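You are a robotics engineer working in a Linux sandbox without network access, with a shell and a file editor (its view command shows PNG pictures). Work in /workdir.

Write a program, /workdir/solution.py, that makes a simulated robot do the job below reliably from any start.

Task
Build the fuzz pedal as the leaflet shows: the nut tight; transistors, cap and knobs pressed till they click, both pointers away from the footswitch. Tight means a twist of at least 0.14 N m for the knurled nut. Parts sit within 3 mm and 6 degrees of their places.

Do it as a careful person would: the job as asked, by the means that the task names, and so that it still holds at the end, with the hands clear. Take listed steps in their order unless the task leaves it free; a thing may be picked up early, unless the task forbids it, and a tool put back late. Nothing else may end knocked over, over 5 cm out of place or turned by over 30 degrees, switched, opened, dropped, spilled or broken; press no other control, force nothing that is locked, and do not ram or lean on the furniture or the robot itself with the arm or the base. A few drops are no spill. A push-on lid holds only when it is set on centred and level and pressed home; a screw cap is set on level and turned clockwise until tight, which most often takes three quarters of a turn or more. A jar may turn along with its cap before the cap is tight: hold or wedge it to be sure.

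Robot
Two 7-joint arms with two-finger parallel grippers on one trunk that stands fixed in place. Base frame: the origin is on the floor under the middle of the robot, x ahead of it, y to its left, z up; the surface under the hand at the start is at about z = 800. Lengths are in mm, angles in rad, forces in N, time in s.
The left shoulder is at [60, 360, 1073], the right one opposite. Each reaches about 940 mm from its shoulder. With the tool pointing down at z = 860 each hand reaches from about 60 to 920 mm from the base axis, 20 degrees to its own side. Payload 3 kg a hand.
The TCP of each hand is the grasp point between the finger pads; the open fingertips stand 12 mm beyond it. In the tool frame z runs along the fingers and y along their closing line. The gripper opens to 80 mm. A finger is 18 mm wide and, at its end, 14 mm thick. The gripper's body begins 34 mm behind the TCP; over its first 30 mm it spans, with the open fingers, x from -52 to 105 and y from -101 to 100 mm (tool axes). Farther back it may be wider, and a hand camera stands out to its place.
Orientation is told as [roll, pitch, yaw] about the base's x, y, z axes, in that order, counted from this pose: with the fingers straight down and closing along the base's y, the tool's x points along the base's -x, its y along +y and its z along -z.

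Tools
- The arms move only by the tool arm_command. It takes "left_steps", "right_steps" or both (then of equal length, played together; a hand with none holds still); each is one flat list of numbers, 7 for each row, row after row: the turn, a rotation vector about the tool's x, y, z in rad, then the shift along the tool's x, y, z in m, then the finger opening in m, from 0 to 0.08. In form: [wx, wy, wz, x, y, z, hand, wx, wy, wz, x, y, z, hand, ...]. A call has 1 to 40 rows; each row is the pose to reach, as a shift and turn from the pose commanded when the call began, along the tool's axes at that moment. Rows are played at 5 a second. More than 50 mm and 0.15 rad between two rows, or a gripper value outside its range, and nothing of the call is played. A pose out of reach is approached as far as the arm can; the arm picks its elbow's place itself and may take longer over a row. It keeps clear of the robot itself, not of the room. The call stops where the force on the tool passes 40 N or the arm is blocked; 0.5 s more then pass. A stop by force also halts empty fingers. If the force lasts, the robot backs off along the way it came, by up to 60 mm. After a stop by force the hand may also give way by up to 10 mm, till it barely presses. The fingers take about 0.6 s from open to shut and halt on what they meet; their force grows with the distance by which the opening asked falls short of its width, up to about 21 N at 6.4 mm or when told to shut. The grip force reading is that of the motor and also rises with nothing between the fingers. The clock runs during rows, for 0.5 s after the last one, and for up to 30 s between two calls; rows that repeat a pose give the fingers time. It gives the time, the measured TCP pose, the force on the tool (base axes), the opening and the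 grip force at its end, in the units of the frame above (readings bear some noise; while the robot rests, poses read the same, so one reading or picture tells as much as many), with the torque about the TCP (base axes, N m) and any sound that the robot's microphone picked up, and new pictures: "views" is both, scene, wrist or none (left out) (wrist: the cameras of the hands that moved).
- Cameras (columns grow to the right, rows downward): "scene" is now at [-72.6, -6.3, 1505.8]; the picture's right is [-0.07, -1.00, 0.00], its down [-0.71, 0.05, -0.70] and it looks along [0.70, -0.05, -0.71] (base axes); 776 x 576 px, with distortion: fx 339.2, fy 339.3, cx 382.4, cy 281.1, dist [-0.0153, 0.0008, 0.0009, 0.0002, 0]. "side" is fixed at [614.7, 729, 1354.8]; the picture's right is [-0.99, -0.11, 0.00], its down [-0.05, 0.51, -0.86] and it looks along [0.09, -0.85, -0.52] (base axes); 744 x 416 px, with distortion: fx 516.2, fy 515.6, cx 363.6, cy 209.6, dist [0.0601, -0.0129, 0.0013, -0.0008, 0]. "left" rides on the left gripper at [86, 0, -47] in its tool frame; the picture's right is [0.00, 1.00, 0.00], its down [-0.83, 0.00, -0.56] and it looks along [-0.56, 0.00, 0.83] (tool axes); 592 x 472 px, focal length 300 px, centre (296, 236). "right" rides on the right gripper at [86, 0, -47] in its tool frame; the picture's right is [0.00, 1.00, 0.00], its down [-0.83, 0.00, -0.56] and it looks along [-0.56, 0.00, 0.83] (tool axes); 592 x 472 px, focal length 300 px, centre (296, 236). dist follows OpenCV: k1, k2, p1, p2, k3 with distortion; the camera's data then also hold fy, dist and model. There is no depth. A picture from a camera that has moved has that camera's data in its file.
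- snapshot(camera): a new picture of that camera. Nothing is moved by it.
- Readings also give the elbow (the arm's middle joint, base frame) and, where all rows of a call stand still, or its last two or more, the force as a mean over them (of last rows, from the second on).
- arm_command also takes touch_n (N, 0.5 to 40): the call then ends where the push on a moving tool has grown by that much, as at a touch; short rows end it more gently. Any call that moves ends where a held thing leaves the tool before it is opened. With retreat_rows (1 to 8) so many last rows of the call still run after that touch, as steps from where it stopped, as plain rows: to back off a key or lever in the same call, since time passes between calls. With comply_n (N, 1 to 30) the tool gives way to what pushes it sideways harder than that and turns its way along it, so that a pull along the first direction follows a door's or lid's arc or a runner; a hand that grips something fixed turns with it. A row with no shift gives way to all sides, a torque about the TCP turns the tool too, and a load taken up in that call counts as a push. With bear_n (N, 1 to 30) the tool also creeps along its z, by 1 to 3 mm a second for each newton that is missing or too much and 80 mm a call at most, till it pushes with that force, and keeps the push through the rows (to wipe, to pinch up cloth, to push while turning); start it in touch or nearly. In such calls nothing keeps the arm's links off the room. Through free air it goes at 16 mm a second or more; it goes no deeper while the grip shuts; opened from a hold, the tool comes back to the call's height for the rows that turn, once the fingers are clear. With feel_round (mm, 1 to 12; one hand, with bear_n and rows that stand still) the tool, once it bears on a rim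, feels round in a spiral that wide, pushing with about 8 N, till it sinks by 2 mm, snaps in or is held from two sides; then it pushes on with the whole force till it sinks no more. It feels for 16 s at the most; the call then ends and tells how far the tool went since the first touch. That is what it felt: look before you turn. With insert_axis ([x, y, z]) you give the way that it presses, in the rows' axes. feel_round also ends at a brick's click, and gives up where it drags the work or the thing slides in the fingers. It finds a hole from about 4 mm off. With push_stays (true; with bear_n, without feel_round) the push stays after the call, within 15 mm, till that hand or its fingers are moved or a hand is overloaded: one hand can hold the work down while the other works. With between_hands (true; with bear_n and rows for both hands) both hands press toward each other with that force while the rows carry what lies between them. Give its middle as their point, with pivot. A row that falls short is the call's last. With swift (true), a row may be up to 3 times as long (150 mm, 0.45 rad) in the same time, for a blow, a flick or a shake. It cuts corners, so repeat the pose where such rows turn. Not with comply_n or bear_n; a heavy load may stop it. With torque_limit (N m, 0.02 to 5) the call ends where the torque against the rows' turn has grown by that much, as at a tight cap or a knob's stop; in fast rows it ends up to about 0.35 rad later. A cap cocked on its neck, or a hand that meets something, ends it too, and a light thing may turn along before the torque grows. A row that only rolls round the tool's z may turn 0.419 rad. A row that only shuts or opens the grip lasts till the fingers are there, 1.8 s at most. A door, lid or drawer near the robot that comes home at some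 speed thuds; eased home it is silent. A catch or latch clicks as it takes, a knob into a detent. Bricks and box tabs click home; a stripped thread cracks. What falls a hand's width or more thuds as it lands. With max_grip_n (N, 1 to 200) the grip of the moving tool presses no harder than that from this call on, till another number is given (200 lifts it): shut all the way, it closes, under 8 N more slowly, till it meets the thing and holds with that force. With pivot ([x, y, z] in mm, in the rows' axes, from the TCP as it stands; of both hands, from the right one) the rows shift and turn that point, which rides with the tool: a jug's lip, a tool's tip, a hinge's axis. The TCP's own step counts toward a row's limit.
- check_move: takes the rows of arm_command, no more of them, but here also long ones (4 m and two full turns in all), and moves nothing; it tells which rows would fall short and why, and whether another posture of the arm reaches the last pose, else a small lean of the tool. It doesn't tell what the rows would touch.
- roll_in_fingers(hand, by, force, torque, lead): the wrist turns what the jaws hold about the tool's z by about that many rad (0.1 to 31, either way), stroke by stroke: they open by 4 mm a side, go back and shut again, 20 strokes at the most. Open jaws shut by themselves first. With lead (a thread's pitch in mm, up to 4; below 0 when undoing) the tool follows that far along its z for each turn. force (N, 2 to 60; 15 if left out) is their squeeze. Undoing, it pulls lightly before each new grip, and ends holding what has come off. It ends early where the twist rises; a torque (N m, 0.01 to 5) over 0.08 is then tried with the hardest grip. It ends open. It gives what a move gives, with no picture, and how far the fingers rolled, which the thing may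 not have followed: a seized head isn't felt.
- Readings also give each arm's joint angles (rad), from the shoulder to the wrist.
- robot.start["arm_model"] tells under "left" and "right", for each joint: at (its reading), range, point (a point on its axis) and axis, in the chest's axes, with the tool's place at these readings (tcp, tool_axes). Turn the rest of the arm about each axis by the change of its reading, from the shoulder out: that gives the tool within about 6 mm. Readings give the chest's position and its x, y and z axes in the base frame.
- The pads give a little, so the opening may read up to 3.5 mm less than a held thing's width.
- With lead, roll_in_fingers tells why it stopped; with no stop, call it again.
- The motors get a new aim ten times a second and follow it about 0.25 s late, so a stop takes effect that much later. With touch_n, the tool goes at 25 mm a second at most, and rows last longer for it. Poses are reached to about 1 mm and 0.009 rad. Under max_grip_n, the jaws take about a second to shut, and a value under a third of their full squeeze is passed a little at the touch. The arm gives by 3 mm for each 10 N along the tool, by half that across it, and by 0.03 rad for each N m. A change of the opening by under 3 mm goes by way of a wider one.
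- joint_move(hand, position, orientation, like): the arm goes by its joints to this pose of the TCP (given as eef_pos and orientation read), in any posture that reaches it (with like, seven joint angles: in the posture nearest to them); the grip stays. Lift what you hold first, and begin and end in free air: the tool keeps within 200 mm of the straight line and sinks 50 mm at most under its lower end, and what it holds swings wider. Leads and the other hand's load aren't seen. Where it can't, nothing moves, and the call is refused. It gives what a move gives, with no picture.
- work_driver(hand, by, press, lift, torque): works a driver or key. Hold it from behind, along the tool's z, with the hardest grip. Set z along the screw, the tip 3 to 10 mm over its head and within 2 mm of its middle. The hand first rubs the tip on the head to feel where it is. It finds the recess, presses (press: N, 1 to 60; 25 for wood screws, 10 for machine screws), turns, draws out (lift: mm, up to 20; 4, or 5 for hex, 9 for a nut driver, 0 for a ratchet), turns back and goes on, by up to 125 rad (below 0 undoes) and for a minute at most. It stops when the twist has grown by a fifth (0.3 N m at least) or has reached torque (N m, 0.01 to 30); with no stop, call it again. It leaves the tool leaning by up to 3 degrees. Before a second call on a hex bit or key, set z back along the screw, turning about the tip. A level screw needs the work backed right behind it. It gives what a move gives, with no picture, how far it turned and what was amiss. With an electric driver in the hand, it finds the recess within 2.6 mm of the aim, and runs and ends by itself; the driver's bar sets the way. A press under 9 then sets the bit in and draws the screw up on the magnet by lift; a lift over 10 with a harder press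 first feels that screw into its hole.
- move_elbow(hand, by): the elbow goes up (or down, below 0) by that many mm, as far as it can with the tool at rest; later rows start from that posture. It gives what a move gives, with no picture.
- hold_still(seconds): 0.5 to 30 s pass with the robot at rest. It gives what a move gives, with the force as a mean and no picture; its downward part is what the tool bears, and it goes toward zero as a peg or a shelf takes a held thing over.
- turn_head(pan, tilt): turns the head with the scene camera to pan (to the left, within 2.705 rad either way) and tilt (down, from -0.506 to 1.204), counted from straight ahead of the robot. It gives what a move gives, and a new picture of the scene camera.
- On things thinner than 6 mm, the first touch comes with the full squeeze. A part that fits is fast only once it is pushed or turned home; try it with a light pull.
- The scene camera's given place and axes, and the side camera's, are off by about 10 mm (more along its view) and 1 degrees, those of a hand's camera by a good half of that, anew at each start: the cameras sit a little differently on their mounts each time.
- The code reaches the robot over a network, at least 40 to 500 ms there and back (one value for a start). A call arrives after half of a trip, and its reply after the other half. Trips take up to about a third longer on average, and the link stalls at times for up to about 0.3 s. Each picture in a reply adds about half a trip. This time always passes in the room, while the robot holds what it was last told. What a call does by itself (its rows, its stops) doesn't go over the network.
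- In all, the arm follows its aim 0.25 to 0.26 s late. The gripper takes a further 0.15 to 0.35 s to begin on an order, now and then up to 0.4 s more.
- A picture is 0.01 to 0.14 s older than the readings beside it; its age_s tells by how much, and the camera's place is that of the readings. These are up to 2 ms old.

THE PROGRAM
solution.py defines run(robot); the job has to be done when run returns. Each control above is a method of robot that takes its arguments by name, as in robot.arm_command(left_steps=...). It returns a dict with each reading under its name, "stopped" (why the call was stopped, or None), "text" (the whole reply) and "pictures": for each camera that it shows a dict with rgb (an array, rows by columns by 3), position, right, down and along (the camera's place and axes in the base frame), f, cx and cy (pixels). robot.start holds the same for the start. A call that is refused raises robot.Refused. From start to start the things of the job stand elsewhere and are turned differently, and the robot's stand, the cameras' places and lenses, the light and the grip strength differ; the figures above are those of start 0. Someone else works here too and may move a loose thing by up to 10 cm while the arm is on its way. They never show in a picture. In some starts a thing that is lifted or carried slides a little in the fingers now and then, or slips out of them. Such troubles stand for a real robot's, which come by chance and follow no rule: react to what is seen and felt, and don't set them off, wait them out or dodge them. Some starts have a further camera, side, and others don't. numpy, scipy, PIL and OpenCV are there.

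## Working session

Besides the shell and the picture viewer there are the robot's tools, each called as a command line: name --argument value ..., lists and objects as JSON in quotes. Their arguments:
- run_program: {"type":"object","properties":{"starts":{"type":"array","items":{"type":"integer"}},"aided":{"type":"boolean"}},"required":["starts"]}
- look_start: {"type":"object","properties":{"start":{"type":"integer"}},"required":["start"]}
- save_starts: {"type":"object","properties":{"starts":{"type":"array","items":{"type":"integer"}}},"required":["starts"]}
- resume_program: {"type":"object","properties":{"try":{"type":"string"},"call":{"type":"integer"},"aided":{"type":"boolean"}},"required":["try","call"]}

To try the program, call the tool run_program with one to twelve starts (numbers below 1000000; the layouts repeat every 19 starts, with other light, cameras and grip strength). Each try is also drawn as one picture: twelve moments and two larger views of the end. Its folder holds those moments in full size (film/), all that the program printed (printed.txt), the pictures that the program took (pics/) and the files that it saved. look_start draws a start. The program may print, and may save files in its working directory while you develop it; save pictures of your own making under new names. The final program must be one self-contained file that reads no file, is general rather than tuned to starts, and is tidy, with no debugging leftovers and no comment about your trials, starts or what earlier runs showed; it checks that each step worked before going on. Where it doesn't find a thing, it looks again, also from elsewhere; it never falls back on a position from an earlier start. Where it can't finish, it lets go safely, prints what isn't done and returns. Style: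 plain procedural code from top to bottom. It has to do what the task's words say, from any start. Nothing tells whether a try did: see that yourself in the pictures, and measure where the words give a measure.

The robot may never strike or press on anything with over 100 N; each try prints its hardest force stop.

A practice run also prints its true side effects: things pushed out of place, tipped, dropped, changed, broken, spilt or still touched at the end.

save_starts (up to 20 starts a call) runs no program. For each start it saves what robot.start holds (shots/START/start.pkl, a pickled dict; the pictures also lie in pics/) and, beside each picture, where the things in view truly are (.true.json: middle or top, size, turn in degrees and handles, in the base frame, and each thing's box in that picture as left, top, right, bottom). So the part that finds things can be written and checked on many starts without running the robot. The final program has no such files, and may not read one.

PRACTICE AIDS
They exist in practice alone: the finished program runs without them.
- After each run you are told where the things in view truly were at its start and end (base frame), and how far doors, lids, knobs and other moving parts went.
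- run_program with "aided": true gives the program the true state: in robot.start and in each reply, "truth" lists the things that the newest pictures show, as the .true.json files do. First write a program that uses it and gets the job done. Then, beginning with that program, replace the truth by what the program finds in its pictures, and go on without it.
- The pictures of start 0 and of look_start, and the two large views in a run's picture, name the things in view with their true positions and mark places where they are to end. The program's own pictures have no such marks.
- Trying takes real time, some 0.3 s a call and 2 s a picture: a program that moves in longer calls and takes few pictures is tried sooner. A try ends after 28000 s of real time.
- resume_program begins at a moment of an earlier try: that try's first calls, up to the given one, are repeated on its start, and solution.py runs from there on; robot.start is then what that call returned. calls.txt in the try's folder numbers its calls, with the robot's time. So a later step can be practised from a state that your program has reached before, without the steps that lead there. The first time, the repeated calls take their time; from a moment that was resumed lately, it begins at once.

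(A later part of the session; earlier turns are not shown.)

```bash
cd /workdir; cat src/80_handle.py src/90_main.py
```

```text
# ---------------------------------------------------------------- handling the parts

NUDGES = ((0, 0), (0.9, 0), (-0.9, 0), (0, 0.9), (0, -0.9), (1.8, 0), (-1.8, 0))


def squeeze(robot, hand, span):
    """Shuts the fingers gently, then fully. Tells whether they hold something of this width."""
    set_opening(robot, hand, 0, max_grip_n=6)
    follow(robot, hand, [tool_pose(hand)] * 4, max_grip_n=200)
    log('  grip', hand, span, width(hand), state['reading'][hand + '_grip_force'])  #DBG
    return max(span - 3.5, 1.5) < width(hand) < span + 2


def release(robot, hand, clearance=RELEASE):
    """Opens the fingers and draws them up and away."""
    state['held'].pop(hand, None)
    set_opening(robot, hand, width(hand) + 1.5 + clearance)
    move(robot, hand, backed(tool_pose(hand), 35), 9)
    update_heights()


def pick(robot, name, plan):
    """Takes the part up, unless it has been moved meanwhile. Tells whether the hand holds it."""
    hand, pose = plan['hand'], state['parts'][name]
    goal = pose @ plan['closing']
    if not travel(robot, hand, backed(goal, 32), plan['opening']):
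        return False
    views = [photo(robot, hand)]
    seen = refine(name, pose, views, (4, 2.5, 1.5, 1, 0.7), SLIDING)
    marks, moved = agreement(name, seen, views), np.linalg.norm(middle_of(name, seen) - middle_of(name))
    log('  over', name, np.round(marks, 2), round(moved, 2))  #DBG
    dump('over', name=name, views=views, pose=seen)  #DBG
    if marks[0] < 0.3 or moved > 1.2:
        return False
    stopped = settle(robot, hand, goal, 3)
    log('  down', stopped, round(miss(hand, goal), 2))  #DBG
    if miss(hand, goal) > 2.5:
        move(robot, hand, backed(tool_pose(hand), 35), 9)
        return False
    if not squeeze(robot, hand, plan['span']) and not (plan['use'] == 'rest' and width(hand) > 2):
        release(robot, hand, plan['opening'] - width(hand) - 1.5)
        return False
    offset = inverse(tool_pose(hand)) @ goal
    state['held'][hand] = name, pose_of(offset[:3, 3] * [1, 0, 1], turn_of(offset) * [0, 1, 0]) @ inverse(plan['grasp'])
    update_heights()
    move(robot, hand, backed(tool_pose(hand), 40), 7)
    return hand in state['held']


def set_down(robot, hand):
    """Puts what the hand holds on a roomy place on the mat, not too far away."""
    name, load = state['held'][hand]
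    model = shape_of(name)
    room = cv2.distanceTransform(np.uint8(np.abs(state['heights'][0] - MAT_Z) < 2), cv2.DIST_L2, 5)

    def landings(x):
        spots = apply(state['parts']['mat'], np.c_[x[:, :2], 0 * x[:, 0]])
        leaning = spin(x[:, 2]) @ pitch(x[:, 3]) @ DOWN
        corners = apply(leaning @ load, model['corners'])
        bottom = corners[..., 2].min(1)
        lowest = np.minimum(bottom, apply(leaning, finger_points(0))[..., 2].min(1) - 1.2)
        tools = pose_of(spots - np.c_[corners[..., :2].mean(1), lowest]) @ leaning
        costs = (landing_costs(name, tools @ load) + 0.3 * x[:, 3] ** 2 + 0.3 * (bottom - lowest)
                 + 0.005 * np.linalg.norm(spots[:, :2] - (560, 0), axis=1) + 0.08 * np.maximum(model['size'].max() / 2 + 45 - room[cells(spots)], 0))
        return tools, costs + pose_costs(hand, tools, width(hand), width(hand) + 18)
    x, cost = minimise(lambda x: landings(x)[1], ((-80, 80), (-235, 235), (-3.5, 3.5), (-0.5, 0.85)))
    goal = landings(x)[0][0]
    log('  set down', name, x[0].round(2), round(cost, 1), round(np.degrees(tilt_of(goal @ load))))  #DBG
    if travel(robot, hand, raised(goal, 30)) and not settle(robot, hand, raised(goal, 8)):
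        move(robot, hand, raised(goal, -0.3), 0.8, touch_n=2.5)
    release(robot, hand, 16)


def hand_over(robot, giver):
    """Passes a transistor that is held by its peg to the other hand. Returns the hand that holds it by its can, or None."""
    (name, load), taker = state['held'][giver], other_hand(giver)
    can = grips_of(name)[0]

    def taking_costs(x):
        grasps, _, _, costs = grasps_of(can, x)
        seats = seating_poses(name, inverse(grasps), x[:, 7])
        return costs + holding_costs(name, 'seat', inverse(grasps)) + pose_costs(taker, seats, can['span'], can['span'] + RELEASE)
    x, cost = minimise(taking_costs, ((0, 0), (-0.5, 0), (-2, 2), (0, 8), (14, 14), (0, 0), (0, 0), (-3.5, 3.5)))
    grasp = grasps_of(can, x)[0][0]
    grasp = spin(heading(load[2, :3]) - heading(grasp[:3, 0])) @ grasp
    up, side = -unit(load[2, :3] + grasp[:3, 2]), SIDE[giver] * unit(grasp[:3, 2] - load[2, :3])
    upright = pose_of(turn=Rotation.from_matrix([np.cross(side, up), side, up]).as_rotvec())

    def meeting_costs(x):
        meetings = pose_of(x[:, :3], x[:, 3:]) @ upright
        return (pose_costs(giver, meetings @ inverse(load), 4, 12) + pose_costs(taker, meetings @ grasp, 9, 24)
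                + pose_costs(taker, meetings @ grasp @ pose_of((0, 0, -150)), 24, 24) + np.sum(x[:, 3:] ** 2, 1))
    x, meeting_cost = minimise(meeting_costs, ((520, 680), (-30, 30), (980, 1020), (-0.4, 0.4), (-0.4, 0.4), (-0.9, 0.9)))
    meeting = pose_of(x[0, :3], x[0, 3:]) @ upright
    log('  meeting', x[0].round(2), round(cost, 1), round(meeting_cost, 1))  #DBG
    if cost + meeting_cost > IMPOSSIBLE or not travel(robot, giver, meeting @ inverse(load)):
        return None
    views = [photo(robot, giver)]
    if travel(robot, taker, meeting @ grasp @ pose_of((0, 0, -150)), 24):
        for shift in ((0, 22, -50), (0, -22, -50), (0, 0, -32)):
            move(robot, taker, meeting @ grasp @ pose_of(shift), 20)
            views.append(photo(robot, taker))
    pose = refine(name, state['parts'][name], views, (6, 4, 2.5, 1.5, 1, 0.7), (9, 9, 9, 0.5, 0.5, 0.5))
    marks = agreement(name, pose, views)
    log('  offered', (inverse(state['parts'][name]) @ pose)[:3, 2:].T.round(2).tolist(), np.round(marks, 2))  #DBG
    dump('offer', name=name, views=views, pose=pose)  #DBG
    taken = False
    if giver in state['held'] and len(views) > 1 and marks[0] > 0.35:
        stopped = settle(robot, taker, pose @ grasp @ pose_of((0, 0, -22))) or settle(robot, taker, pose @ grasp, 2)
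        log('  taking', stopped, round(miss(taker, pose @ grasp), 2))  #DBG
        taken = miss(taker, pose @ grasp) < 2 and squeeze(robot, taker, can['span'])
    if taken:
        del state['held'][giver]
        state['held'][taker] = name, inverse(tool_pose(taker)) @ pose
    leaver = giver if taken else taker
    set_opening(robot, leaver, 24)
    move(robot, leaver, tool_pose(leaver) @ pose_of((0, 0, -150)), 12)
    travel(robot, leaver, PARKED[leaver])
    return taker if taker in state['held'] else None


def measure_load(hand, views):
    """Corrects the pose of the held part from pictures. Tells whether they show it."""
    name, load = state['held'][hand]
    tool = tool_pose(hand)
    turning = 0.2 if 'knob' in name else 0.01
    pose = refine(name, tool @ load, views, (8, 5, 3, 2, 1.2, 0.7), (0.4, 0.2, 1.2, 0.01, 0.04, turning), tool)
    marks = agreement(name, pose, views)
    log('  in hand', ((middle_of(name, pose) - middle_of(name, tool @ load)) @ tool[:3, :3]).round(2), np.degrees(turn_of(pose @ inverse(tool @ load)) @ tool[:3, :3]).round(1), np.round(marks, 2), width(hand))  #DBG
    dump('held', name=name, views=views, pose=pose)  #DBG
    state['held'][hand] = name, inverse(tool) @ pose
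    state['parts'][name] = pose
    return marks[0] > 0.3


def snaps():
    return state['sounds'].count('snap')


def insert(robot, hand):
    """Sets the held part on its seat, presses it in if it is a cap or a knob, and lets go. Tells whether it went on."""
    name, load = state['held'][hand]
    entry = SEATS[name][3]
    (turn,), cost = minimise(lambda x: pose_costs(hand, seating_poses(name, load, x[:, 0]), width(hand) + 1, width(hand) + 1 + RELEASE),
                             ((-3.5, 3.5),), 3)
    log('  seating', name, turn.round(2), round(cost, 1))  #DBG
    if not travel(robot, hand, raised(seating_poses(name, load, turn)[0], entry + 10)) or hand not in state['held']:
        return False
    for nudge in NUDGES:
        views = [photo(robot, hand)]
        shift, share = track_assembly(views)
        moved = np.linalg.norm(apply(shift, [seat_of(name)[:3, 3]]) - seat_of(name)[:3, 3])
        log('  assembly shift', round(moved, 2), round(share, 2))  #DBG
        if hand not in state['held'] or not measure_load(hand, views):
            return False
        goal = seating_poses(name, state['held'][hand][1], turn)[0]
        goal[:3, 3] += goal[:3, :2] @ nudge * [1, 1, 0]
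        stopped = settle(robot, hand, raised(goal, entry), 3)
        log('  entry', stopped, round(miss(hand, raised(goal, entry)), 2))  #DBG
        step, force = (0.35, 2) if 'transistor' in name else (0.8, 3)
        stopped = stopped or move(robot, hand, raised(goal, -1.5), step, touch_n=force)
        gap = tool_pose(hand)[2, 3] - goal[2, 3]
        log('  lowered', stopped, (tool_pose(hand)[:3, 3] - goal[:3, 3]).round(2), state['reading'][hand + '_ft_force'], state['sounds'], truth(name))  #DBG
        if gap < 1.5 + 1.5 * ('transistor' in name):
            break
        move(robot, hand, raised(goal, entry + 6), 3)
    else:
        return False
    if name == 'cap' or 'knob' in name:
        stopped = move(robot, hand, raised(tool_pose(hand), -7), 0.6, touch_n=10)
        log('  pressed', stopped, (tool_pose(hand)[:3, 3] - goal[:3, 3]).round(2), state['reading'][hand + '_ft_force'], state['sounds'])  #DBG
    release(robot, hand)
    return True


def press_down(robot, names, force):
    """Presses with the fingertips on one part, or on two side by side."""
    tops = np.array([apply(state['parts'][name], [shape_of(name)['size'] * UP])[0] for name in names])
    opening = max(np.linalg.norm(tops[0] - tops[-1]) - 14.5, 0)
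    above = pose_of(np.r_[tops.mean(0)[:2], tops[:, 2].max() + 4]) @ spin(heading(state['parts']['base'][:3, 0]))

    def poses(x):
        return above @ pitch(x[:, 0]) @ spin(np.pi * np.round(x[:, 1])) @ DOWN @ pose_of((0, 0, -TIP))
    plans = {hand: minimise(lambda x: pose_costs(hand, poses(x), opening, opening) + 9 * x[:, 0] ** 2, ((-0.35, 0.35), (0, 1)), 3) for hand in HANDS}
    hand = min(HANDS, key=lambda hand: plans[hand][1])
    goal = poses(plans[hand][0])[0]
    log('  press', names, hand, plans[hand])  #DBG
    if plans[hand][1] < IMPOSSIBLE and travel(robot, hand, raised(goal, 30), opening):
        if not settle(robot, hand, goal):
            stopped = move(robot, hand, raised(goal, -9 - 0.35 * force), 0.6, touch_n=force)
            log('  pressed', stopped, (tool_pose(hand)[:3, 3] - goal[:3, 3]).round(2), state['reading'][hand + '_ft_force'], state['sounds'])  #DBG
        move(robot, hand, raised(goal, 35), 7)


def roll(robot, hand, angle, step, **options):
    """Turns the tool clockwise about its own axis. Tells whether the twist stopped it."""
    count = int(np.ceil(abs(angle) / step))
    stopped = follow(robot, hand, list(tool_pose(hand) @ spin(np.arange(1, count + 1) * angle / count)), **options)
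    log('   roll', round(angle, 2), options, stopped, tool_pose(hand)[:3, 3].round(1), joints(hand)[6], state['reading'][hand + '_torque'], state['reading'][hand + '_ft_force'], width(hand))  #DBG
    return 'torque' in (stopped or '')


def tighten_nut(robot):
    """Runs the nut down stroke by stroke, bearing on it so that the pedal stays put. Tells whether it took the full twist."""
    upright = pose_of(seat_of('nut')[:3, 3] + (15.5 - SEATS['nut'][2]) * UP) @ DOWN
    hand = min(HANDS, key=lambda hand: np.linalg.norm(upright[:3, 3] - shoulder(hand)))
    start = upright @ spin(SIDE[hand] * (solve_joints(hand, upright[None])[0][0, 6] - MIDDLE_ROLL) - 2.1)
    if not travel(robot, hand, raised(start, 35), 32):
        return False
    snug = tight = False
    for _ in range(16):
        if settle(robot, hand, start) or not squeeze(robot, hand, 21.5):
            break
        begun = joints(hand)[6]
        if snug:
            tight = roll(robot, hand, 1.2, 0.04, bear_n=4, torque_limit=0.185)
        else:
            snug = roll(robot, hand, 4.2, 0.2, bear_n=4, torque_limit=0.08)
        if tight:
            break
        set_opening(robot, hand, 32)
        roll(robot, hand, -abs(joints(hand)[6] - begun), 0.4)
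    release(robot, hand)
    return tight


# ---------------------------------------------------------------- the job

def fit_part(robot, name):
    """Brings one part onto its seat, by way of a better place or of the other hand if need be."""
    for _ in range(10):
        plan = plan_grasp(name) if locate(robot, name) else None
        log(' plan', name, plan and (plan['hand'], plan['use'], round(plan['cost'], 1), plan['span'], round(plan['opening']), round(np.degrees(lean_of(state['parts'][name] @ plan['closing'])))))  #DBG
        if plan is None or not pick(robot, name, plan):
            continue
        hand = hand_over(robot, plan['hand']) if plan['use'] == 'pass' else plan['hand']
        went_on = hand is not None and plan['use'] != 'rest' and insert(robot, hand)
        for hand in list(state['held']):
            set_down(robot, hand)
        if went_on and inspect_assembly(robot, name):
            state['fitted'].append(name)
            return True
    return False


def build(robot):
    """Does the leaflet's steps in their order. Returns what isn't done, or None."""
    high = overview(robot)
    calibrate(sum(high, []))
    find_mat(sum(high, []))
    if 'mat' not in state['parts']:
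        return 'the work mat was not found'
    note_clutter(high)
    survey(robot, high)
    if not locate(robot, 'base'):
        return 'the base was not found'
    for name in SEATS:
        if not fit_part(robot, name):
            return f'the {name} could not be fitted'
        if name == 'transistor 2':
            press_down(robot, ['transistor 1', 'transistor 2'], 26)
        if name == 'nut':
            log('tight', tighten_nut(robot))
            inspect_assembly(robot, name)
    return None


def run(robot):
    start_state(robot)
    undone = build(robot)
    for hand in HANDS:
        travel(robot, hand, PARKED[hand])
    print('The pedal is built.' if undone is None else f'Not done: {undone}.', state['sounds'])
```

```bash
cd /workdir; cat src/10_arm.py src/20_space.py
```

```text
"""Builds the fuzz pedal of the leaflet. Lengths are in mm, poses are 4 x 4 matrices in the base frame."""
import itertools

import cv2
import numpy as np
from scipy import ndimage
from scipy.optimize import least_squares
from scipy.spatial import ConvexHull
from scipy.spatial.transform import Rotation

HANDS = ('left', 'right')
SIDE = {'left': 1.0, 'right': -1.0}
UP = np.array([0.0, 0.0, 1.0])
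TABLE_Z = 800.0
MAT_Z = 812.0

state = {}


# ---------------------------------------------------------------- geometry

def unit(v):
    return v / np.maximum(np.linalg.norm(v, axis=-1, keepdims=True), 1e-9)


def pose_of(position=(0, 0, 0), turn=(0, 0, 0)):
    """Pose from a position and a rotation vector; either may be a list of them."""
    position, turn = np.broadcast_arrays(np.asarray(position, float), np.asarray(turn, float))
    pose = np.tile(np.eye(4), position.shape[:-1] + (1, 1))
    pose[..., :3, :3] = Rotation.from_rotvec(turn.reshape(-1, 3).copy()).as_matrix().reshape(position.shape + (3,))
    pose[..., :3, 3] = position
    return pose


def spin(angle):
    return pose_of(turn=np.multiply.outer(angle, UP))


def pitch(angle):
    return pose_of(turn=np.multiply.outer(angle, [0.0, 1.0, 0.0]))


def raised(pose, height):
    return pose_of(np.multiply.outer(height, UP)) @ pose


def inverse(pose):
    return np.linalg.inv(pose)


def apply(pose, points):
    return np.asarray(points, float) @ np.swapaxes(pose[..., :3, :3], -1, -2) + pose[..., None, :3, 3]


def turn_of(pose):
    return Rotation.from_matrix(pose[..., :3, :3]).as_rotvec()


def heading(vector):
    return np.arctan2(vector[..., 1], vector[..., 0])


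def angle_between(a, b):
    return np.arccos(np.clip(np.sum(unit(a) * unit(b), -1), -1, 1))


def twist(a, b, axis):
    """The angle from a to b about an axis that is square to both."""
    return np.arctan2(np.sum(np.cross(a, b) * axis, -1), np.sum(a * b, -1))


def wrapped(angle):
    return (angle + np.pi) % (2 * np.pi) - np.pi


def box_points(xs, ys, zs, step):
    """Points on the faces of a box."""
    axes = [np.linspace(a, b, int(np.ceil(abs(b - a) / step)) + 1) for a, b in (xs, ys, zs)]
    points = np.stack(np.meshgrid(*axes), -1).reshape(-1, 3)
    return points[((points == points.min(0)) | (points == points.max(0))).any(1)]


def ring_points(radius, z, count):
    angles = np.arange(count) * 2 * np.pi / count
    return np.c_[radius * np.cos(angles), radius * np.sin(angles), np.full(count, z)]


# ---------------------------------------------------------------- the arms

DOWN = pitch(np.pi)
CAMERA_TILT = 0.5973
CAMERA_MOUNT = pose_of((86, 0, -47)) @ pitch(-CAMERA_TILT) @ spin(np.pi / 2)
UPPER_ARM, LOWER_ARM, WRIST_OFFSET, HAND_LENGTH = 326.6, 392.8, 88.0, 207.0
ELBOW_OFFSETS = (0.2554, 0.2116)
MIDDLE_ROLL = -0.785
TIP = 12.5


def take_reading(reply):
    state['reading'].update(reply)
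    state['sounds'] += [line[6:].strip() for line in reply['text'].split('\n') if line.startswith('heard:')]
    for hand, (name, load) in list(state['held'].items()):
        if width(hand) < 1.2:
            del state['held'][hand]
        else:
            state['parts'][name] = tool_pose(hand) @ load
    return reply


def tool_pose(hand):
    reading = state['reading']
    turn = Rotation.from_euler('xyz', reading[hand + '_orientation']).as_rotvec()
    return pose_of(reading[hand + '_eef_pos'], turn) @ DOWN


def joints(hand):
    return np.array(state['reading'][hand + '_joint angles'], float)


def width(hand):
    return state['reading'][hand + '_gripper_width']


def other_hand(hand):
    return HANDS[hand == 'left']


def forward(hand, angles):
    """Tool poses, joint axes and joint points for rows of joint angles."""
    arm = state['arms'][hand]
    moved = np.tile(state['chest'], (len(angles), 1, 1))
    axes, points = [], []
    for i in range(7):
        axis, point = unit(np.array(arm['axis'][i])), np.array(arm['point'][i])
        axes.append(moved[:, :3, :3] @ axis)
        points.append(apply(moved, [point])[:, 0])
        turned = pose_of(point, np.outer(angles[:, i] - arm['at'][i], axis))
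        moved = moved @ turned @ pose_of(-point)
    tool = pose_of(arm['tcp'], Rotation.from_matrix(np.transpose(arm['tool_axes'])).as_rotvec())
    return moved @ tool, np.stack(axes, 1), np.stack(points, 1)


def shoulder(hand):
    return apply(state['chest'], state['arms'][hand]['point'])[1]


def solve_joints(hand, poses):
    """Joint angles for tool poses with the elbow up, and by how much each is out of reach (mm, or rad / 100)."""
    along = poses[:, :3, 2]
    forearm = flange = poses[:, :3, 3] - HAND_LENGTH * along - shoulder(hand)
    for _ in range(12):
        pivot = unit(np.cross(forearm, along))
        wrist = flange - WRIST_OFFSET * np.cross(along, pivot)
        reach = np.linalg.norm(wrist, axis=1)
        bend = np.arccos(np.clip((reach ** 2 - UPPER_ARM ** 2 - LOWER_ARM ** 2) / (2 * UPPER_ARM * LOWER_ARM), -1, 1))
        lean = angle_between(wrist, UP) - np.arctan2(LOWER_ARM * np.sin(bend), UPPER_ARM + LOWER_ARM * np.cos(bend))
        level = unit(wrist * [1, 1, 0])
        slope = (lean + bend + ELBOW_OFFSETS[1])[:, None]
        forearm = level * np.sin(slope) + UP * np.cos(slope)
    swing, turn, roll = SIDE[hand] * np.array([-heading(wrist), twist(np.cross(UP, level), pivot, -forearm),
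                                               twist(np.cross(along, pivot), -poses[:, :3, 0], -along)])
    angles = np.c_[swing, lean - ELBOW_OFFSETS[0], 0 * lean, bend + sum(ELBOW_OFFSETS), turn,
                   angle_between(forearm, along), MIDDLE_ROLL + wrapped(roll - MIDDLE_ROLL)]
    low, high = np.transpose(state['arms'][hand]['range'])
    beyond = np.c_[low + 0.15 - angles, angles + 0.15 - high, 0.25 + 0.2 * np.abs(turn) - angles[:, 5]].max(1)
    return angles, np.maximum(100 * beyond, reach + 1.5 - UPPER_ARM - LOWER_ARM)


def line(start, goal, step=45.0, turn_step=0.13):
    """Poses along the straight line from start (left out) to goal."""
    shift, turn = goal[:3, 3] - start[:3, 3], turn_of(goal @ inverse(start))
    count = int(max(1, np.ceil(np.linalg.norm(shift) / step), np.ceil(np.linalg.norm(turn) / turn_step)))
    share = np.arange(1, count + 1)[:, None] / count
    return list(pose_of(start[:3, 3] + share * shift, share * turn) @ pose_of(turn=turn_of(start)))


def follow(robot, hand, poses, opening=None, **options):
    """Plays the poses as rows. Returns why the arm stopped early, or None."""
    if opening is not None:
        state['opening'][hand] = float(np.clip(opening, 0, 80))
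    origin = tool_pose(hand)
    for first in range(0, len(poses), 40):
        batch = np.array(poses[first:first + 40])
        steps = inverse(origin) @ batch
        rows = np.c_[turn_of(steps), steps[:, :3, 3] / 1000, np.full(len(steps), state['opening'][hand] / 1000)]
        reply = take_reading(robot.arm_command(**{hand + '_steps': rows.ravel().tolist()}, **options))
        if reply['stopped']:
            return reply['stopped']
        origin = batch[-1]
    return None


def move(robot, hand, goal, step=45.0, opening=None, **options):
    return follow(robot, hand, line(tool_pose(hand), goal, step), opening, **options)


def set_opening(robot, hand, opening, **options):
    follow(robot, hand, [tool_pose(hand)], opening, **options)


def miss(hand, goal):
    """How far the tool is from a pose, with a turn counted at 50 mm from the TCP."""
    offset = inverse(goal) @ tool_pose(hand)
    return np.linalg.norm(offset[:3, 3]) + 50 * np.linalg.norm(turn_of(offset))


def settle(robot, hand, goal, step=4.0, force=4.0):
    """Goes to a pose carefully and corrects the arm's play. Returns why it stopped early, or None."""
    for _ in range(4):
        stopped = move(robot, hand, goal, step, touch_n=force)
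        if stopped or miss(hand, goal) < 0.6:
            break
    return stopped


def start_state(robot):
    start = robot.start
    chest = pose_of(start['chest position'], Rotation.from_matrix(np.transpose(start['chest axes'])).as_rotvec())
    state.clear()
    state.update(arms=start['arm_model'], chest=chest, reading={}, sounds=[], held={}, parts={}, fitted=['base'], doubts=[],
                 random=np.random.default_rng(0),
                 clutter=np.zeros(MAP_SIZE, np.float32), tint={hand: MAT_TINT for hand in HANDS},
                 opening={hand: 80.0 for hand in HANDS}, correction={hand: np.eye(4) for hand in HANDS})
    take_reading(start)


# ---------------------------------------------------------------- free space

MAP_CORNER = np.array([250.0, -750.0])
MAP_SIZE = (900, 1500)
HIGH_Z = 1080.0
TALL_Z = 875.0
CARRYING_Z = 885.0
PARKED = {hand: pose_of((340, 440 * SIDE[hand], 1150)) @ DOWN for hand in HANDS}
FINGER_POINTS = np.vstack([box_points((-9, 9), (1, 14.5), (-4.5, TIP), 4.5)]
                          + [box_points((-10.5, 10.5), (7, outer), (z, z), 5.5) for outer, z in ((17, -8), (20, -14), (23, -21), (26, -28))])
BODY_POINTS = np.vstack([
    box_points((-18, 18), (-104, 104), (-34, -34), 9), box_points((-19, 19), (-104, 104), (-60, -47), 13),
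    box_points((-23, 23), (-104, 104), (-110, -75), 23), box_points((-52, -27), (-18, 18), (-81, -44), 9),
    box_points((75, 110), (-14, 14), (-82, -48), 10), box_points((30, 75), (-14, 14), (-100, -80), 15),
    box_points((-25, 25), (45, 95), (-160, -115), 25)] + [ring_points(48, z, 16) for z in (-110, -140, -170, -200)])
SWAYS = pose_of(turn=[(0, 0, 0), (0.3, 0, 0), (-0.3, 0, 0), (0, 0, 0.7), (0, 0, -0.7)])
FOREARM = ((0, 0), (0, 70), (0.15, 65), (0.3, 50), (0.45, 25), (0.6, 0), (0.8, 0))
BALL_POINTS = np.vstack([ring_points(1, 0, 16), ring_points(0.8, -0.6, 12), ring_points(0.4, -0.92, 6)])


def disc(radius):
    return cv2.getStructuringElement(cv2.MORPH_ELLIPSE, (2 * radius + 1, 2 * radius + 1))


def cells(points):
    return tuple(np.clip((points[..., k] - (MAP_CORNER[k] - 0.5)).astype(np.int32), 0, MAP_SIZE[k] - 1) for k in (0, 1))


def set_heights(heights):
    """Keeps two maps of what stands on the bench: a tight one, and one with a wide margin."""
    heights = heights.astype(np.float32)
    state['heights'] = np.array([cv2.dilate(heights, disc(2)), cv2.dilate(heights, disc(9)) + 3])


def room_under(points):
    """The least free height under each set of points, by the tight map and by the wide one."""
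    rows, columns = cells(points)
    index = rows * MAP_SIZE[1] + columns
    return np.array([(points[..., 2] - heights.take(index)).min(-1) for heights in state['heights']])


def finger_points(opening):
    finger = FINGER_POINTS + np.multiply.outer(opening, [[0, 0.5, 0]])
    return np.concatenate([finger, finger * [1, -1, 1]], -2)


def hand_room(poses):
    """Free height under the gripper at any opening, with the wide margin; below zero it would touch."""
    return room_under(apply(poses, np.vstack([BODY_POINTS, *finger_points([0, 40, 80])])))[1]


def arm_room(hand, angles):
    """Free height under the wrist and forearm for rows of joint angles."""
    _, axes, points = forward(hand, angles)
    wrist, elbow = points[:, 5], points[:, 3]
    middles = np.stack([points[:, 6], (wrist + points[:, 6]) / 2]
                       + [wrist + share * (elbow - wrist) + bulge * axes[:, 5] for share, bulge in FOREARM], 1)
    return room_under((middles[:, :, None] + 60 * BALL_POINTS).reshape(len(angles), -1, 3))[1]


def load_room(hand, poses):
    """Free height under what the hand holds."""
    if hand not in state['held']:
        return np.full(len(poses), np.inf)
    name, load = state['held'][hand]
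    return room_under(apply(poses @ load, shape_of(name)['edges'][::4, 0]))[1]


def usable(hand, poses):
    """Whether the arm reaches each pose with ease and with room to spare."""
    angles, beyond = solve_joints(hand, poses)
    return (beyond < -3) & (arm_room(hand, angles) > 0) & (hand_room(poses) > 12)


def travel(robot, hand, goal, opening=None):
    """Goes up, over everything in the way, and down to the goal. Tells whether the hand got there."""
    other = other_hand(hand)
    if goal is not PARKED[hand] and other not in state['held'] and miss(other, PARKED[other]) > 40:
        travel(robot, other, PARKED[other])
    here = tool_pose(hand)
    lowest = max(min(here[2, 3], goal[2, 3]), CARRYING_Z * (miss(hand, goal) > 70))
    routes = []
    for level in np.arange(lowest, max(lowest, here[2, 3], goal[2, 3], HIGH_Z + 90) + 1, 20.0):
        ends = np.array([raised(pose, max(level - pose[2, 3], 0)) for pose in (here, goal)])
        angles, beyond = solve_joints(hand, ends)
        angles[0, 6] = joints(hand)[6] + wrapped(angles[0, 6] - joints(hand)[6])
        between = np.linspace(angles[0], angles[1], int(np.abs(angles[1] - angles[0]).sum() / 0.04) + 2)
        poses = forward(hand, between)[0]
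        room = np.min([hand_room(poses) - 15, load_room(hand, poses) - 15, arm_room(hand, between)])
        routes.append((room, ends, poses, angles[1]))
        if room > 0:
            break
    _, ends, poses, posture = max(routes, key=lambda route: route[0])
    rows = [ends[0]]
    for pose, after in zip(poses[1:-1], list(poses[2:-1]) + [ends[1]]):
        if len(line(rows[-1], after)) > 1:
            rows += line(rows[-1], pose)
    rows += line(rows[-1], ends[1]) + ([ends[1]] + line(ends[1], goal) if ends[1, 2, 3] > goal[2, 3] + 1 else [])
    stopped = ends[0, 2, 3] > here[2, 3] + 1 and move(robot, hand, ends[0])
    stopped = stopped or follow(robot, hand, line(tool_pose(hand), rows[0])[:-1] + rows[1:] + [goal], opening)
    if not stopped and miss(hand, goal) > 3:
        move(robot, hand, goal)
    if stopped or miss(hand, goal) > 3: log('  travel', hand, stopped, round(miss(hand, goal), 1), goal[:3, 3].round(), joints(hand).round(2), posture.round(2))  #DBG
    return miss(hand, goal) < 4


def viewing_pose(target, distance, yaw, slant):
    """Tool poses whose camera looks at the target along the heading yaw, slant away from straight down."""
    camera = pose_of(target) @ spin(yaw) @ pitch(-np.asarray(slant)) @ DOWN @ spin(np.pi / 2)
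    return camera @ pose_of(np.multiply.outer(distance, -UP)) @ inverse(CAMERA_MOUNT)


def photo(robot, hand):
    picture = take_reading(robot.snapshot(camera=hand))['pictures'][hand]
    axes = Rotation.from_matrix(np.c_[picture['right'], picture['down'], picture['along']])
    lens = np.array([[picture['f'], 0, picture['cx'] - 0.5], [0, picture['f'], picture['cy'] - 0.5], [0, 0, 1]])
    fingers = [tool_pose(each) @ spin(turn) @ pose_of((0, width(each) / 2, 0)) for each in HANDS for turn in (0, np.pi)]
    return {'rgb': np.ascontiguousarray(picture['rgb']), 'hand': hand, 'lens': lens, 'opening': width(hand),
            'given': pose_of(picture['position'], axes.as_rotvec()), 'fingers': fingers}


def stereo_pair(robot, hand, middles, distances):
    """Two pictures taken side by side, from the first of these viewpoints that the arm can use."""
    poses = np.array([middles @ pose_of(np.outer(np.minimum(distances, 240) * share, (0, 1, 0))) for share in (-0.11, 0.11)])
    for first in range(0, len(middles), 60):
        good = usable(hand, poses[:, first:first + 60].reshape(-1, 4, 4)).reshape(2, -1).all(0)
        if good.any():
            chosen = first + np.argmax(good)
            pair = [dict(photo(robot, hand), nearest=0.55 * min(distances[chosen], 245))
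                    for pose in poses[:, chosen] if travel(robot, hand, pose, 80)]
            return [pair] if len(pair) == 2 else []
    return []


def overview(robot):
    """Stereo pairs of the bench from above all that may stand on it."""
    set_heights(np.full(MAP_SIZE, HIGH_Z - 12))
    for hand in HANDS:
        here = tool_pose(hand)
        move(robot, hand, raised(here, max(HIGH_Z + 50 - here[2, 3], 1)))
    yaws, slants = np.array(list(itertools.product((0, -0.3, 0.3, -0.6, 0.6, -1, 1), (0, 0.15, 0.3)))).T
    pairs = []
    for hand in HANDS:
        for y, yaw, slant in ((260, 0.7, 0.55), (40, -1.0, 0.3), (120, -2.6, 0.05)):
            distances = (HIGH_Z + 130 - MAT_Z) / np.cos(slant + slants)
            middles = viewing_pose((700, SIDE[hand] * y, MAT_Z), distances, SIDE[hand] * yaw + yaws, slant + slants)
            pairs += stereo_pair(robot, hand, middles, distances)
    return pairs


def look(robot, target, distance, name=None):
    """Two stereo pairs of a point from different sides, with as little as possible in the line of sight."""
    yaws, slants, distances, sway = np.array(list(itertools.product(
        np.arange(20) * np.pi / 10, (0.15, 0.4, 0.62, 0.85), distance * np.array([1, 1.2, 1.5, 2]), range(len(SWAYS))))).T
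    middles = viewing_pose(target, distances, yaws, slants) @ CAMERA_MOUNT @ SWAYS[sway.astype(int)] @ inverse(CAMERA_MOUNT)
    rays = unit((middles @ CAMERA_MOUNT)[:, :3, 3] - target)
    sight = target + ring_points(6, 0, 4)[:, None] + rays[:, None, None] * np.arange(4.0, distance, 4)[:, None]
    update_heights(without=name)
    hidden = (sight[..., 2] < state['heights'][0][cells(sight)]).any(2).mean(1)
    update_heights()
    cost = 2 * hidden + 2 * distances / distance + np.abs(slants - 0.55) + 0.25 * (sway > 0)
    pairs = []
    for hand in sorted(HANDS, key=lambda hand: -SIDE[hand] * target[1]):
        for _ in range(2 - len(pairs)):
            order = np.argsort(cost + 0.08 * np.linalg.norm(turn_of(middles @ inverse(tool_pose(hand))), axis=1))
            taken = stereo_pair(robot, hand, middles[order], distances[order])
            for first, second in taken:
                used = (first['given'][:3, 3] + second['given'][:3, 3]) / 2 - target
                cost = cost + 2 * np.maximum(0.9 - angle_between(rays, used), 0)
            pairs += taken
    return pairs
```

```bash
cd /workdir; cat src/60_find.py src/65_track.py
```

```text
# ---------------------------------------------------------------- finding the parts

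LYING = 1.665


def ground_under(points):
    local = np.abs(apply(inverse(state['parts']['mat']), points))
    return np.where((local[..., 0] < 100) & (local[..., 1] < 260), MAT_Z, TABLE_Z)


def colour_spots(name, views, centre, extent, count):
    """The places (and turns) round the centre where the pictures show a patch of the part's colour and size."""
    model = shape_of(name)
    commonest = max(set(model['colours']), key=list(model['colours']).count)
    colours = {'mat': ['teal'], 'battery': ['black', 'yellow', 'cream']}.get(name, [commonest])
    length, breadth, height = model['size']
    step = float(np.clip(min(length, breadth) / 12, 1.5, 5))
    grid = np.stack(np.meshgrid(*[np.arange(-half, half, step) for half in extent], [0.0], indexing='ij'), -1)[:, :, 0] + centre
    lift = {'mat': 0, 'base': 8, 'board': 10, 'cover': 30}.get(name, 0.6 * height)
    grid[..., 2] = MAT_Z if name == 'mat' else ndimage.uniform_filter(ground_under(grid), int(16 / step)) + lift
    total, seen = np.zeros((2,) + grid.shape[:2], np.float32)
    for view in views:
        pixels = project(view, grid)
        free = (sample(open_pixels(view), pixels)[..., 0] > 250) * (250 / np.linalg.norm(grid - camera(view)[:3, 3], axis=2)) ** 3
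        total += free * np.max([likeness(sample(view['rgb'], pixels), view['hand'], colour) for colour in colours], 0)
        seen += free
    yaws = np.arange(0, np.pi, np.pi / 24) if max(length, breadth) > 30 else np.zeros(1)
    half = int((np.hypot(length, breadth) / 2 + 10) / step)
    offsets = np.stack(np.meshgrid(*[np.arange(-half, half + 1) * step] * 2, [0.0], indexing='ij'), -1)[:, :, 0]
    scores = []
    for yaw in yaws:
        local = np.abs(apply(spin(-yaw), offsets))
        outside = np.maximum(local[..., 0] - length / 2, local[..., 1] - breadth / 2) if len(yaws) > 1 \
            else np.linalg.norm(local, axis=2) - breadth / 2
        inside, ring = outside < 0, (outside > 3) & (outside < 10)
        scores.append(cv2.filter2D(total / (seen + 0.3), -1, np.float32(inside / inside.sum() - ring / ring.sum())))
    best = np.max(scores, 0)
    for other, pose in state['parts'].items():
        if other not in (name, 'mat'):
            local = np.abs(apply(inverse(pose), grid) - shape_of(other)['middle'])[..., :2]
            best[(local < shape_of(other)['size'][:2] / 2 + 2).all(2)] = 0
    spots = []
    while len(spots) < count and best.max() > 0.06:
        at = np.unravel_index(np.argmax(best), best.shape)
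        spots.append((pose_of(grid[at]) @ spin(yaws[np.argmax(np.array(scores)[:, at[0], at[1]])]), best[at]))
        best[np.linalg.norm(grid - grid[at], axis=2) < max(0.8 * breadth, 14)] = 0
    return spots


def find_mat(views):
    """Finds the work board by its blue-green mat, and takes that colour as each camera's reference."""
    for spot, _ in colour_spots('mat', views, np.array([700.0, 0, 0]), (350, 600), 1):
        pose = spot @ spin(np.pi * (spot[0, 0] < 0))
        pose = refine('mat', pose, views, (8, 5, 3, 2, 1), SLIDING)
        points = apply(pose, box_points((-80, 80), (-240, 240), (0, 0), 12))
        for hand in HANDS:
            colours = np.vstack([sample(view['rgb'], project(view, points))[in_sight(view, points, 'mat')]
                                 for view in views if view['hand'] == hand])
            state['tint'][hand] = np.median(tones(colours[likeness(colours, hand, 'teal') > 0.3]), 0)
        state['parts']['mat'] = pose


def edge_and_colour_maps(view, name, centre, radius, blur):
    """A patch of the picture as maps of edge direction and of each of the part's colours; blank where it is hidden."""
    eye = camera(view)
    distance = np.linalg.norm(centre - eye[:3, 3])
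    aim = unit(centre - eye[:3, 3])
    across = unit(np.cross(eye[:3, 1], aim))
    axes = np.array([across, np.cross(aim, across)])
    steps = np.arange(-radius, radius, 0.6 * blur)
    points = centre + steps[None, :, None] * axes[0] + steps[:, None, None] * axes[1]
    softened = cv2.GaussianBlur(view['rgb'], (0, 0), max(0.3 * blur * view['lens'][0, 0] / distance, 0.3))
    rgb = sample(softened, project(view, points)).astype(np.float32)
    coarse = points[::3, ::3] - eye[:3, 3]
    coarse = eye[:3, 3] + coarse * np.minimum((centre[2] - eye[2, 3]) / coarse[..., 2:], 1)
    shown = cv2.resize(np.float32(in_sight(view, coarse.reshape(-1, 3), name)).reshape(coarse.shape[:2]), rgb.shape[:2])
    dx, dy = cv2.Sobel(rgb, -1, 1, 0, scale=0.25), cv2.Sobel(rgb, -1, 0, 1, scale=0.25)
    strength = (dx * dx + dy * dy).sum(2) + (4 + 0.12 * rgb.mean(2)) ** 2
    maps = {'edge': np.dstack([(dy * dy - dx * dx).sum(2) / strength, -2 * (dx * dy).sum(2) / strength])}
    maps.update({colour: likeness(rgb, view['hand'], colour)[..., None] - 0.3 for colour in set(shape_of(name)['colours'])})
    maps = {key: cv2.GaussianBlur(np.float32(image * shown[..., None]), (0, 0), 1.0) for key, image in maps.items()}

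    def pixels(places):
        rays = places - eye[:3, 3]
        return np.float32((rays @ axes.T * distance / (rays @ aim)[:, None] + radius) / (0.6 * blur))
    return maps, pixels


def search(name, poses, shifts, views, blur):
    """The poses, each moved by the shift that suits the pictures best, the best first."""
    model = shape_of(name)
    centre = middle_of(name, poses).mean(0) + shifts.mean(0)
    radius = np.linalg.norm(model['size']) / 2 + np.linalg.norm(shifts - shifts.mean(0), axis=1).max() + 6
    scores = np.zeros((len(poses), len(shifts)))
    for view in views:
        maps, pixels = edge_and_colour_maps(view, name, centre, radius, blur)
        moves = (pixels(centre + shifts) - pixels(centre[None]))[:, None]
        for score, pose in zip(scores, poses):
            points, pieces, lengths = outline(model, eye_in(pose, view))
            spots = pixels(apply(pose, points))
            angles = 2 * heading(pixels(apply(pose, points + pieces)) - spots)
            weights = np.float32(np.c_[np.cos(angles), np.sin(angles)] * lengths[:, None])
            score += sample(maps['edge'], spots + moves).reshape(len(shifts), -1) @ weights.ravel()
            points, colours, areas = surface(model, eye_in(pose, view))
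            for colour in set(colours):
                these = colours == colour
                found = sample(maps[colour], pixels(apply(pose, points[these])) + moves)[..., 0]
                score += found @ areas[these] / (2 * model['spacing'])
    return (pose_of(shifts[scores.argmax(1)]) @ poses)[np.argsort(-scores.max(1))]


def resting_turns(name, yaw):
    """The ways in which the part may lie."""
    around = np.arange(24) * np.pi / 12
    if name in ('base', 'board', 'cover', 'battery'):
        yaws = around if name == 'battery' else yaw + np.add.outer([0, np.pi], [-0.14, -0.07, 0, 0.07, 0.14]).ravel()
        tilts = ((0, 0), (0.35, 0), (-0.35, 0), (0, 0.35), (0, -0.35), (np.pi / 2, 0), (-np.pi / 2, 0), (np.pi, 0))
        return (spin(yaws)[:, None] @ pose_of(turn=np.c_[tilts, [0] * 8][:1 if name == 'base' else 8])).reshape(-1, 4, 4)
    tilts = pitch(np.array([0.4, 0.75, np.pi / 2] if name == 'nut' else [0.4, 0.75, 1.65, 2.5]))
    tilted = (spin(around)[:, None] @ tilts).reshape(-1, 4, 4)
    return np.concatenate([spin(around if 'knob' in name else around[:1]), tilted] + [DOWN[None]] * (name != 'nut'))


def grid_of(xs, ys, zs):
    return np.array(list(itertools.product(xs, ys, zs)), float)


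def rested(name, pose, tilt, views):
    """The fit of a part that stands level or lies at this tilt: on the ground, if it is near it."""
    model = shape_of(name)
    axis = np.cross(UP, pose[:3, 2])
    turn = pose_of(turn=unit(axis) * (tilt - tilt_of(pose))) @ pose_of(turn=turn_of(pose))
    pose = pose_of(middle_of(name, pose)) @ turn @ pose_of(-model['middle'])
    gap = apply(pose, model['corners'])[:, 2].min() - ground_under(middle_of(name, pose)[None])[0]
    if abs(gap) < 2:
        return refine(name, raised(pose, -gap), views, spreads=SLIDING)
    return refine(name, pose, views, spreads=(99, 99, 99, 1e-4, 1e-4, 9))


def best_fit(name, poses, views, guesses):
    """Fits the guesses, the first few poses that differ from each other, and the first of each tilt.

    Returns the best fit and its agreement with the pictures."""
    axes = slice(2, 3) if shape_of(name)['size'].max() < 30 else slice(0, 3)
    fits, tilts = [], []
    while len(poses):
        fits.append(refine(name, poses[0], views, (4, 2.5, 1.5, 1, 0.7)))
        tilts.append(tilt_of(poses[0]))
        poses = poses[np.abs(poses - poses[0])[:, :3, axes].max((1, 2)) > 0.28]
        if len(fits) >= 3:
            poses = poses[np.abs(np.subtract.outer(tilt_of(poses), tilts)).min(1) > 0.5]
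    fits += [refine(name, pose, views, (4, 2.5, 1.5, 1, 0.7)) for pose in guesses]
    marks = [agreement(name, pose, views) for pose in fits]
    pose, mark = max(zip(fits, marks), key=lambda fit: fit[1][2])
    for tilt in (0, LYING) if 'transistor' in name else (0,):
        if abs(tilt_of(pose) - tilt) < 0.2:
            resting = rested(name, pose, tilt, views)
            resting_mark = agreement(name, resting, views)
            if resting_mark[0] > mark[0] - 0.1:
                return resting, resting_mark
    return pose, mark


def fit_at(name, spot, views, *guesses):
    """The part's pose near a spot on the bench or at a guessed pose, and how well the pictures bear it out."""
    model = shape_of(name)
    centre = spot[:3, 3]
    blur = float(np.clip(model['size'].max() / 15, 1.2, 2.5))
    poses = resting_turns(name, heading(spot[:3, 0])) @ pose_of(-model['middle'])
    grounds = ground_under(centre + ring_points(model['size'].max() / 2, 0, 12))
    lowest = apply(poses, model['corners'])[..., 2].min(1)
    poses = pose_of(np.c_[np.tile(centre[:2], (len(poses), 1)), grounds.min() - lowest]) @ poses
    offsets = np.arange(-5, 6) * blur
    lifts = np.arange(0, np.ptp(grounds) + (10 if name in ('board', 'battery') else 4), 2.9)
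    return best_fit(name, search(name, poses, grid_of(offsets, offsets, lifts), views[::2], blur), views, guesses)


def best_views(name, centre, views, count=5):
    """The nearest pictures that show the place freely."""
    points = centre + ring_points(shape_of(name)['size'].max() / 2.5, 0, 8)
    costs = [np.linalg.norm(camera(view)[:3, 3] - centre) / (in_sight(view, points, name).mean() ** 2 + 0.01) for view in views]
    return [views[i] for i in np.argsort(costs)[:count]]


# ---------------------------------------------------------------- keeping track of the parts

# In the leaflet's order: what each part sits on, its pose there, how much higher it rests before it is
# pressed or screwed home, and the height above that from which it has to be well centred.
SEATS = {'board': ('base', pose_of((BOARD_X, 0, 13.6)), 0, 10),
         'transistor 1': ('board', pose_of((SOCKET_X, PAIR_Y[0], 3)), 4, 3.5),
         'transistor 2': ('board', pose_of((SOCKET_X, PAIR_Y[1], 3)), 4, 3.5),
         'battery': ('base', pose_of((CRADLE_X, -0.3, 7.9)) @ spin(np.pi / 2), 0, 8),
         'cover': ('base', pose_of((0, 0, 7.9)), 0, 18),
         'nut': ('base', pose_of((SWITCH_X, 0, 42)), 6, 7),
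         'cap': ('base', pose_of((SWITCH_X, 0, 60)), 1, 9),
         'cream knob': ('board', pose_of((POT_X, PAIR_Y[0], 30.2)), 1, 11),
         'blue knob': ('board', pose_of((POT_X, PAIR_Y[1], 30.2)), 1, 11)}
ANY_TURN = ('transistor 1', 'transistor 2', 'nut', 'cap')
SEARCH_ORDER = ('base', 'cover', 'board', 'blue knob', 'cream knob', 'nut', 'cap', 'battery', 'transistor 1', 'transistor 2')
STATIONS = ((-30, -130, 0), (130, -130, 0), (130, 170, 0), (-30, 170, 0))
PLAY = (1, 1, 0.1, 0.003, 0.003, 0.03)


def seat_of(name):
    """Where the part rests when it is set on, before any pressing or screwing."""
    host, pose, loose, _ = SEATS[name]
    return state['parts'][host] @ raised(pose, loose)


def find(name, views):
    """Searches the bench in these pictures for a part. Places where a close look has failed count less."""
    state['parts'].pop(name, None)
    best = 0.45
    found = None
    for spot, _ in colour_spots(name, views, apply(state['parts']['mat'], [(50, 0, 0)])[0], (220, 420), 8):
        pose, marks = fit_at(name, spot, best_views(name, spot[:3, 3], views))
        doubts = sum(shape is shape_of(name) and np.linalg.norm(place - middle_of(name, pose)) < 12 for shape, place in state['doubts'])
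        score = min(marks[0], 0.3 + marks[1]) - 0.12 * doubts
        log('   spot', name, middle_of(name, pose).round(), int(np.degrees(tilt_of(pose))), np.round(marks, 2))  #DBG
        if score > best:
            best, found = score, pose
        if best > 0.68:
            break
    if found is not None:
        state['parts'][name] = found


def survey(robot, earlier=()):
    """Looks over the whole bench and finds all parts that aren't fitted yet.

    Earlier pairs of the same scene serve to calibrate the cameras and to complete the map."""
    pairs = list(earlier)
    for station in apply(state['parts']['mat'], STATIONS):
        pairs += look(robot, station, 235)
    views = sum(pairs, [])
    if earlier:
        calibrate(views)
        state['clutter'][:] = 0
        for view in views:
            view.pop('layer', None)
    wanted = [name for name in SEARCH_ORDER if name not in state['fitted'] or name not in state['parts']]
    for name in wanted:
        state['parts'].pop(name, None)
    for name in wanted:
        find(name, views)
    note_clutter(pairs)
    dump('survey', pairs=pairs)  #DBG


def locate(robot, name):
    """Looks closely at a loose part, after a new survey if it is missing. Tells whether it is where it was thought to be."""
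    if name not in state['parts']:
        survey(robot)
    if name not in state['parts']:
        return False
    known, centre = state['parts'][name], middle_of(name)
    pairs = look(robot, centre, 115 + 0.35 * shape_of(name)['size'].max(), name)
    views = sum(pairs, [])
    if len(pairs) < 2:
        return False
    pose, marks = fit_at(name, pose_of(centre) @ spin(heading(known[:3, 0])), views, known)
    if np.linalg.norm(middle_of(name, pose) - centre) > 3:
        pose, marks = fit_at(name, pose_of(middle_of(name, pose)) @ spin(heading(pose[:3, 0])), views, pose)
    log(' locate', name, middle_of(name, pose).round(1), 'tilt', int(np.degrees(tilt_of(pose))), 'yaw', round(np.degrees(heading(pose[:3, 0])), 1), np.round(marks, 2), 'off', (middle_of(name, pose) - centre).round(1), truth(name))  #DBG
    dump('locate', name=name, pairs=pairs, pose=pose)  #DBG
    if marks[0] < 0.42 or marks[1] < 0.25:
        state['doubts'].append((shape_of(name), centre))
        del state['parts'][name]
        return False
    state['parts'][name] = pose
    note_clutter(pairs, centre)
    return True


def track_assembly(views):
    """The pose of the pedal's most visible part in these pictures, as a shift from its known pose, and how well they show it."""
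    anchor = 'cover' if 'cover' in state['fitted'] else 'base'
    pose = refine(anchor, state['parts'][anchor], views, (6, 4, 2.5, 1.5, 1, 0.7), SLIDING)
    return pose @ inverse(state['parts'][anchor]), agreement(anchor, pose, views)[0]


def inspect_assembly(robot, name=None):
    """Renews the poses of all fitted parts from a close look, and tells whether the named part sits in its place."""
    target = middle_of('base') if name is None else (middle_of('base') + middle_of(name)) / 2
    views = sum(look(robot, target, 150, name), [])
    shift, share = track_assembly(views)
    for other in state['fitted']:
        state['parts'][other] = shift @ state['parts'][other]
    for other in state['fitted']:
        state['parts'][other] = refine(other, state['parts'][other], views, spreads=PLAY)
    update_heights()
    log(' assembly', round(share, 2), state['parts']['base'][:3, 3].round(1), round(np.degrees(heading(state['parts']['base'][:3, 0])), 1), truth('base'))  #DBG
    if name is None:
        return share > 0.4
    pose = state['parts'][name] = refine(name, state['parts'][name], views, (4, 2.5, 1.5, 1, 0.7))
    update_heights()
    marks = agreement(name, pose, views)
    offset = inverse(seat_of(name)) @ pose
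    turn = tilt_of(offset) / 2 if name in ANY_TURN else np.linalg.norm(turn_of(offset))
    log(' inspect', name, offset[:3, 3].round(1), np.degrees(turn_of(offset)).round(1), np.round(marks, 2), truth(name))  #DBG
    dump('inspect', name=name, views=views, pose=pose)  #DBG
    return marks[0] > 0.4 and np.linalg.norm(offset[:2, 3]) < 2 and offset[2, 3] < 1.5 and turn < 0.09
```

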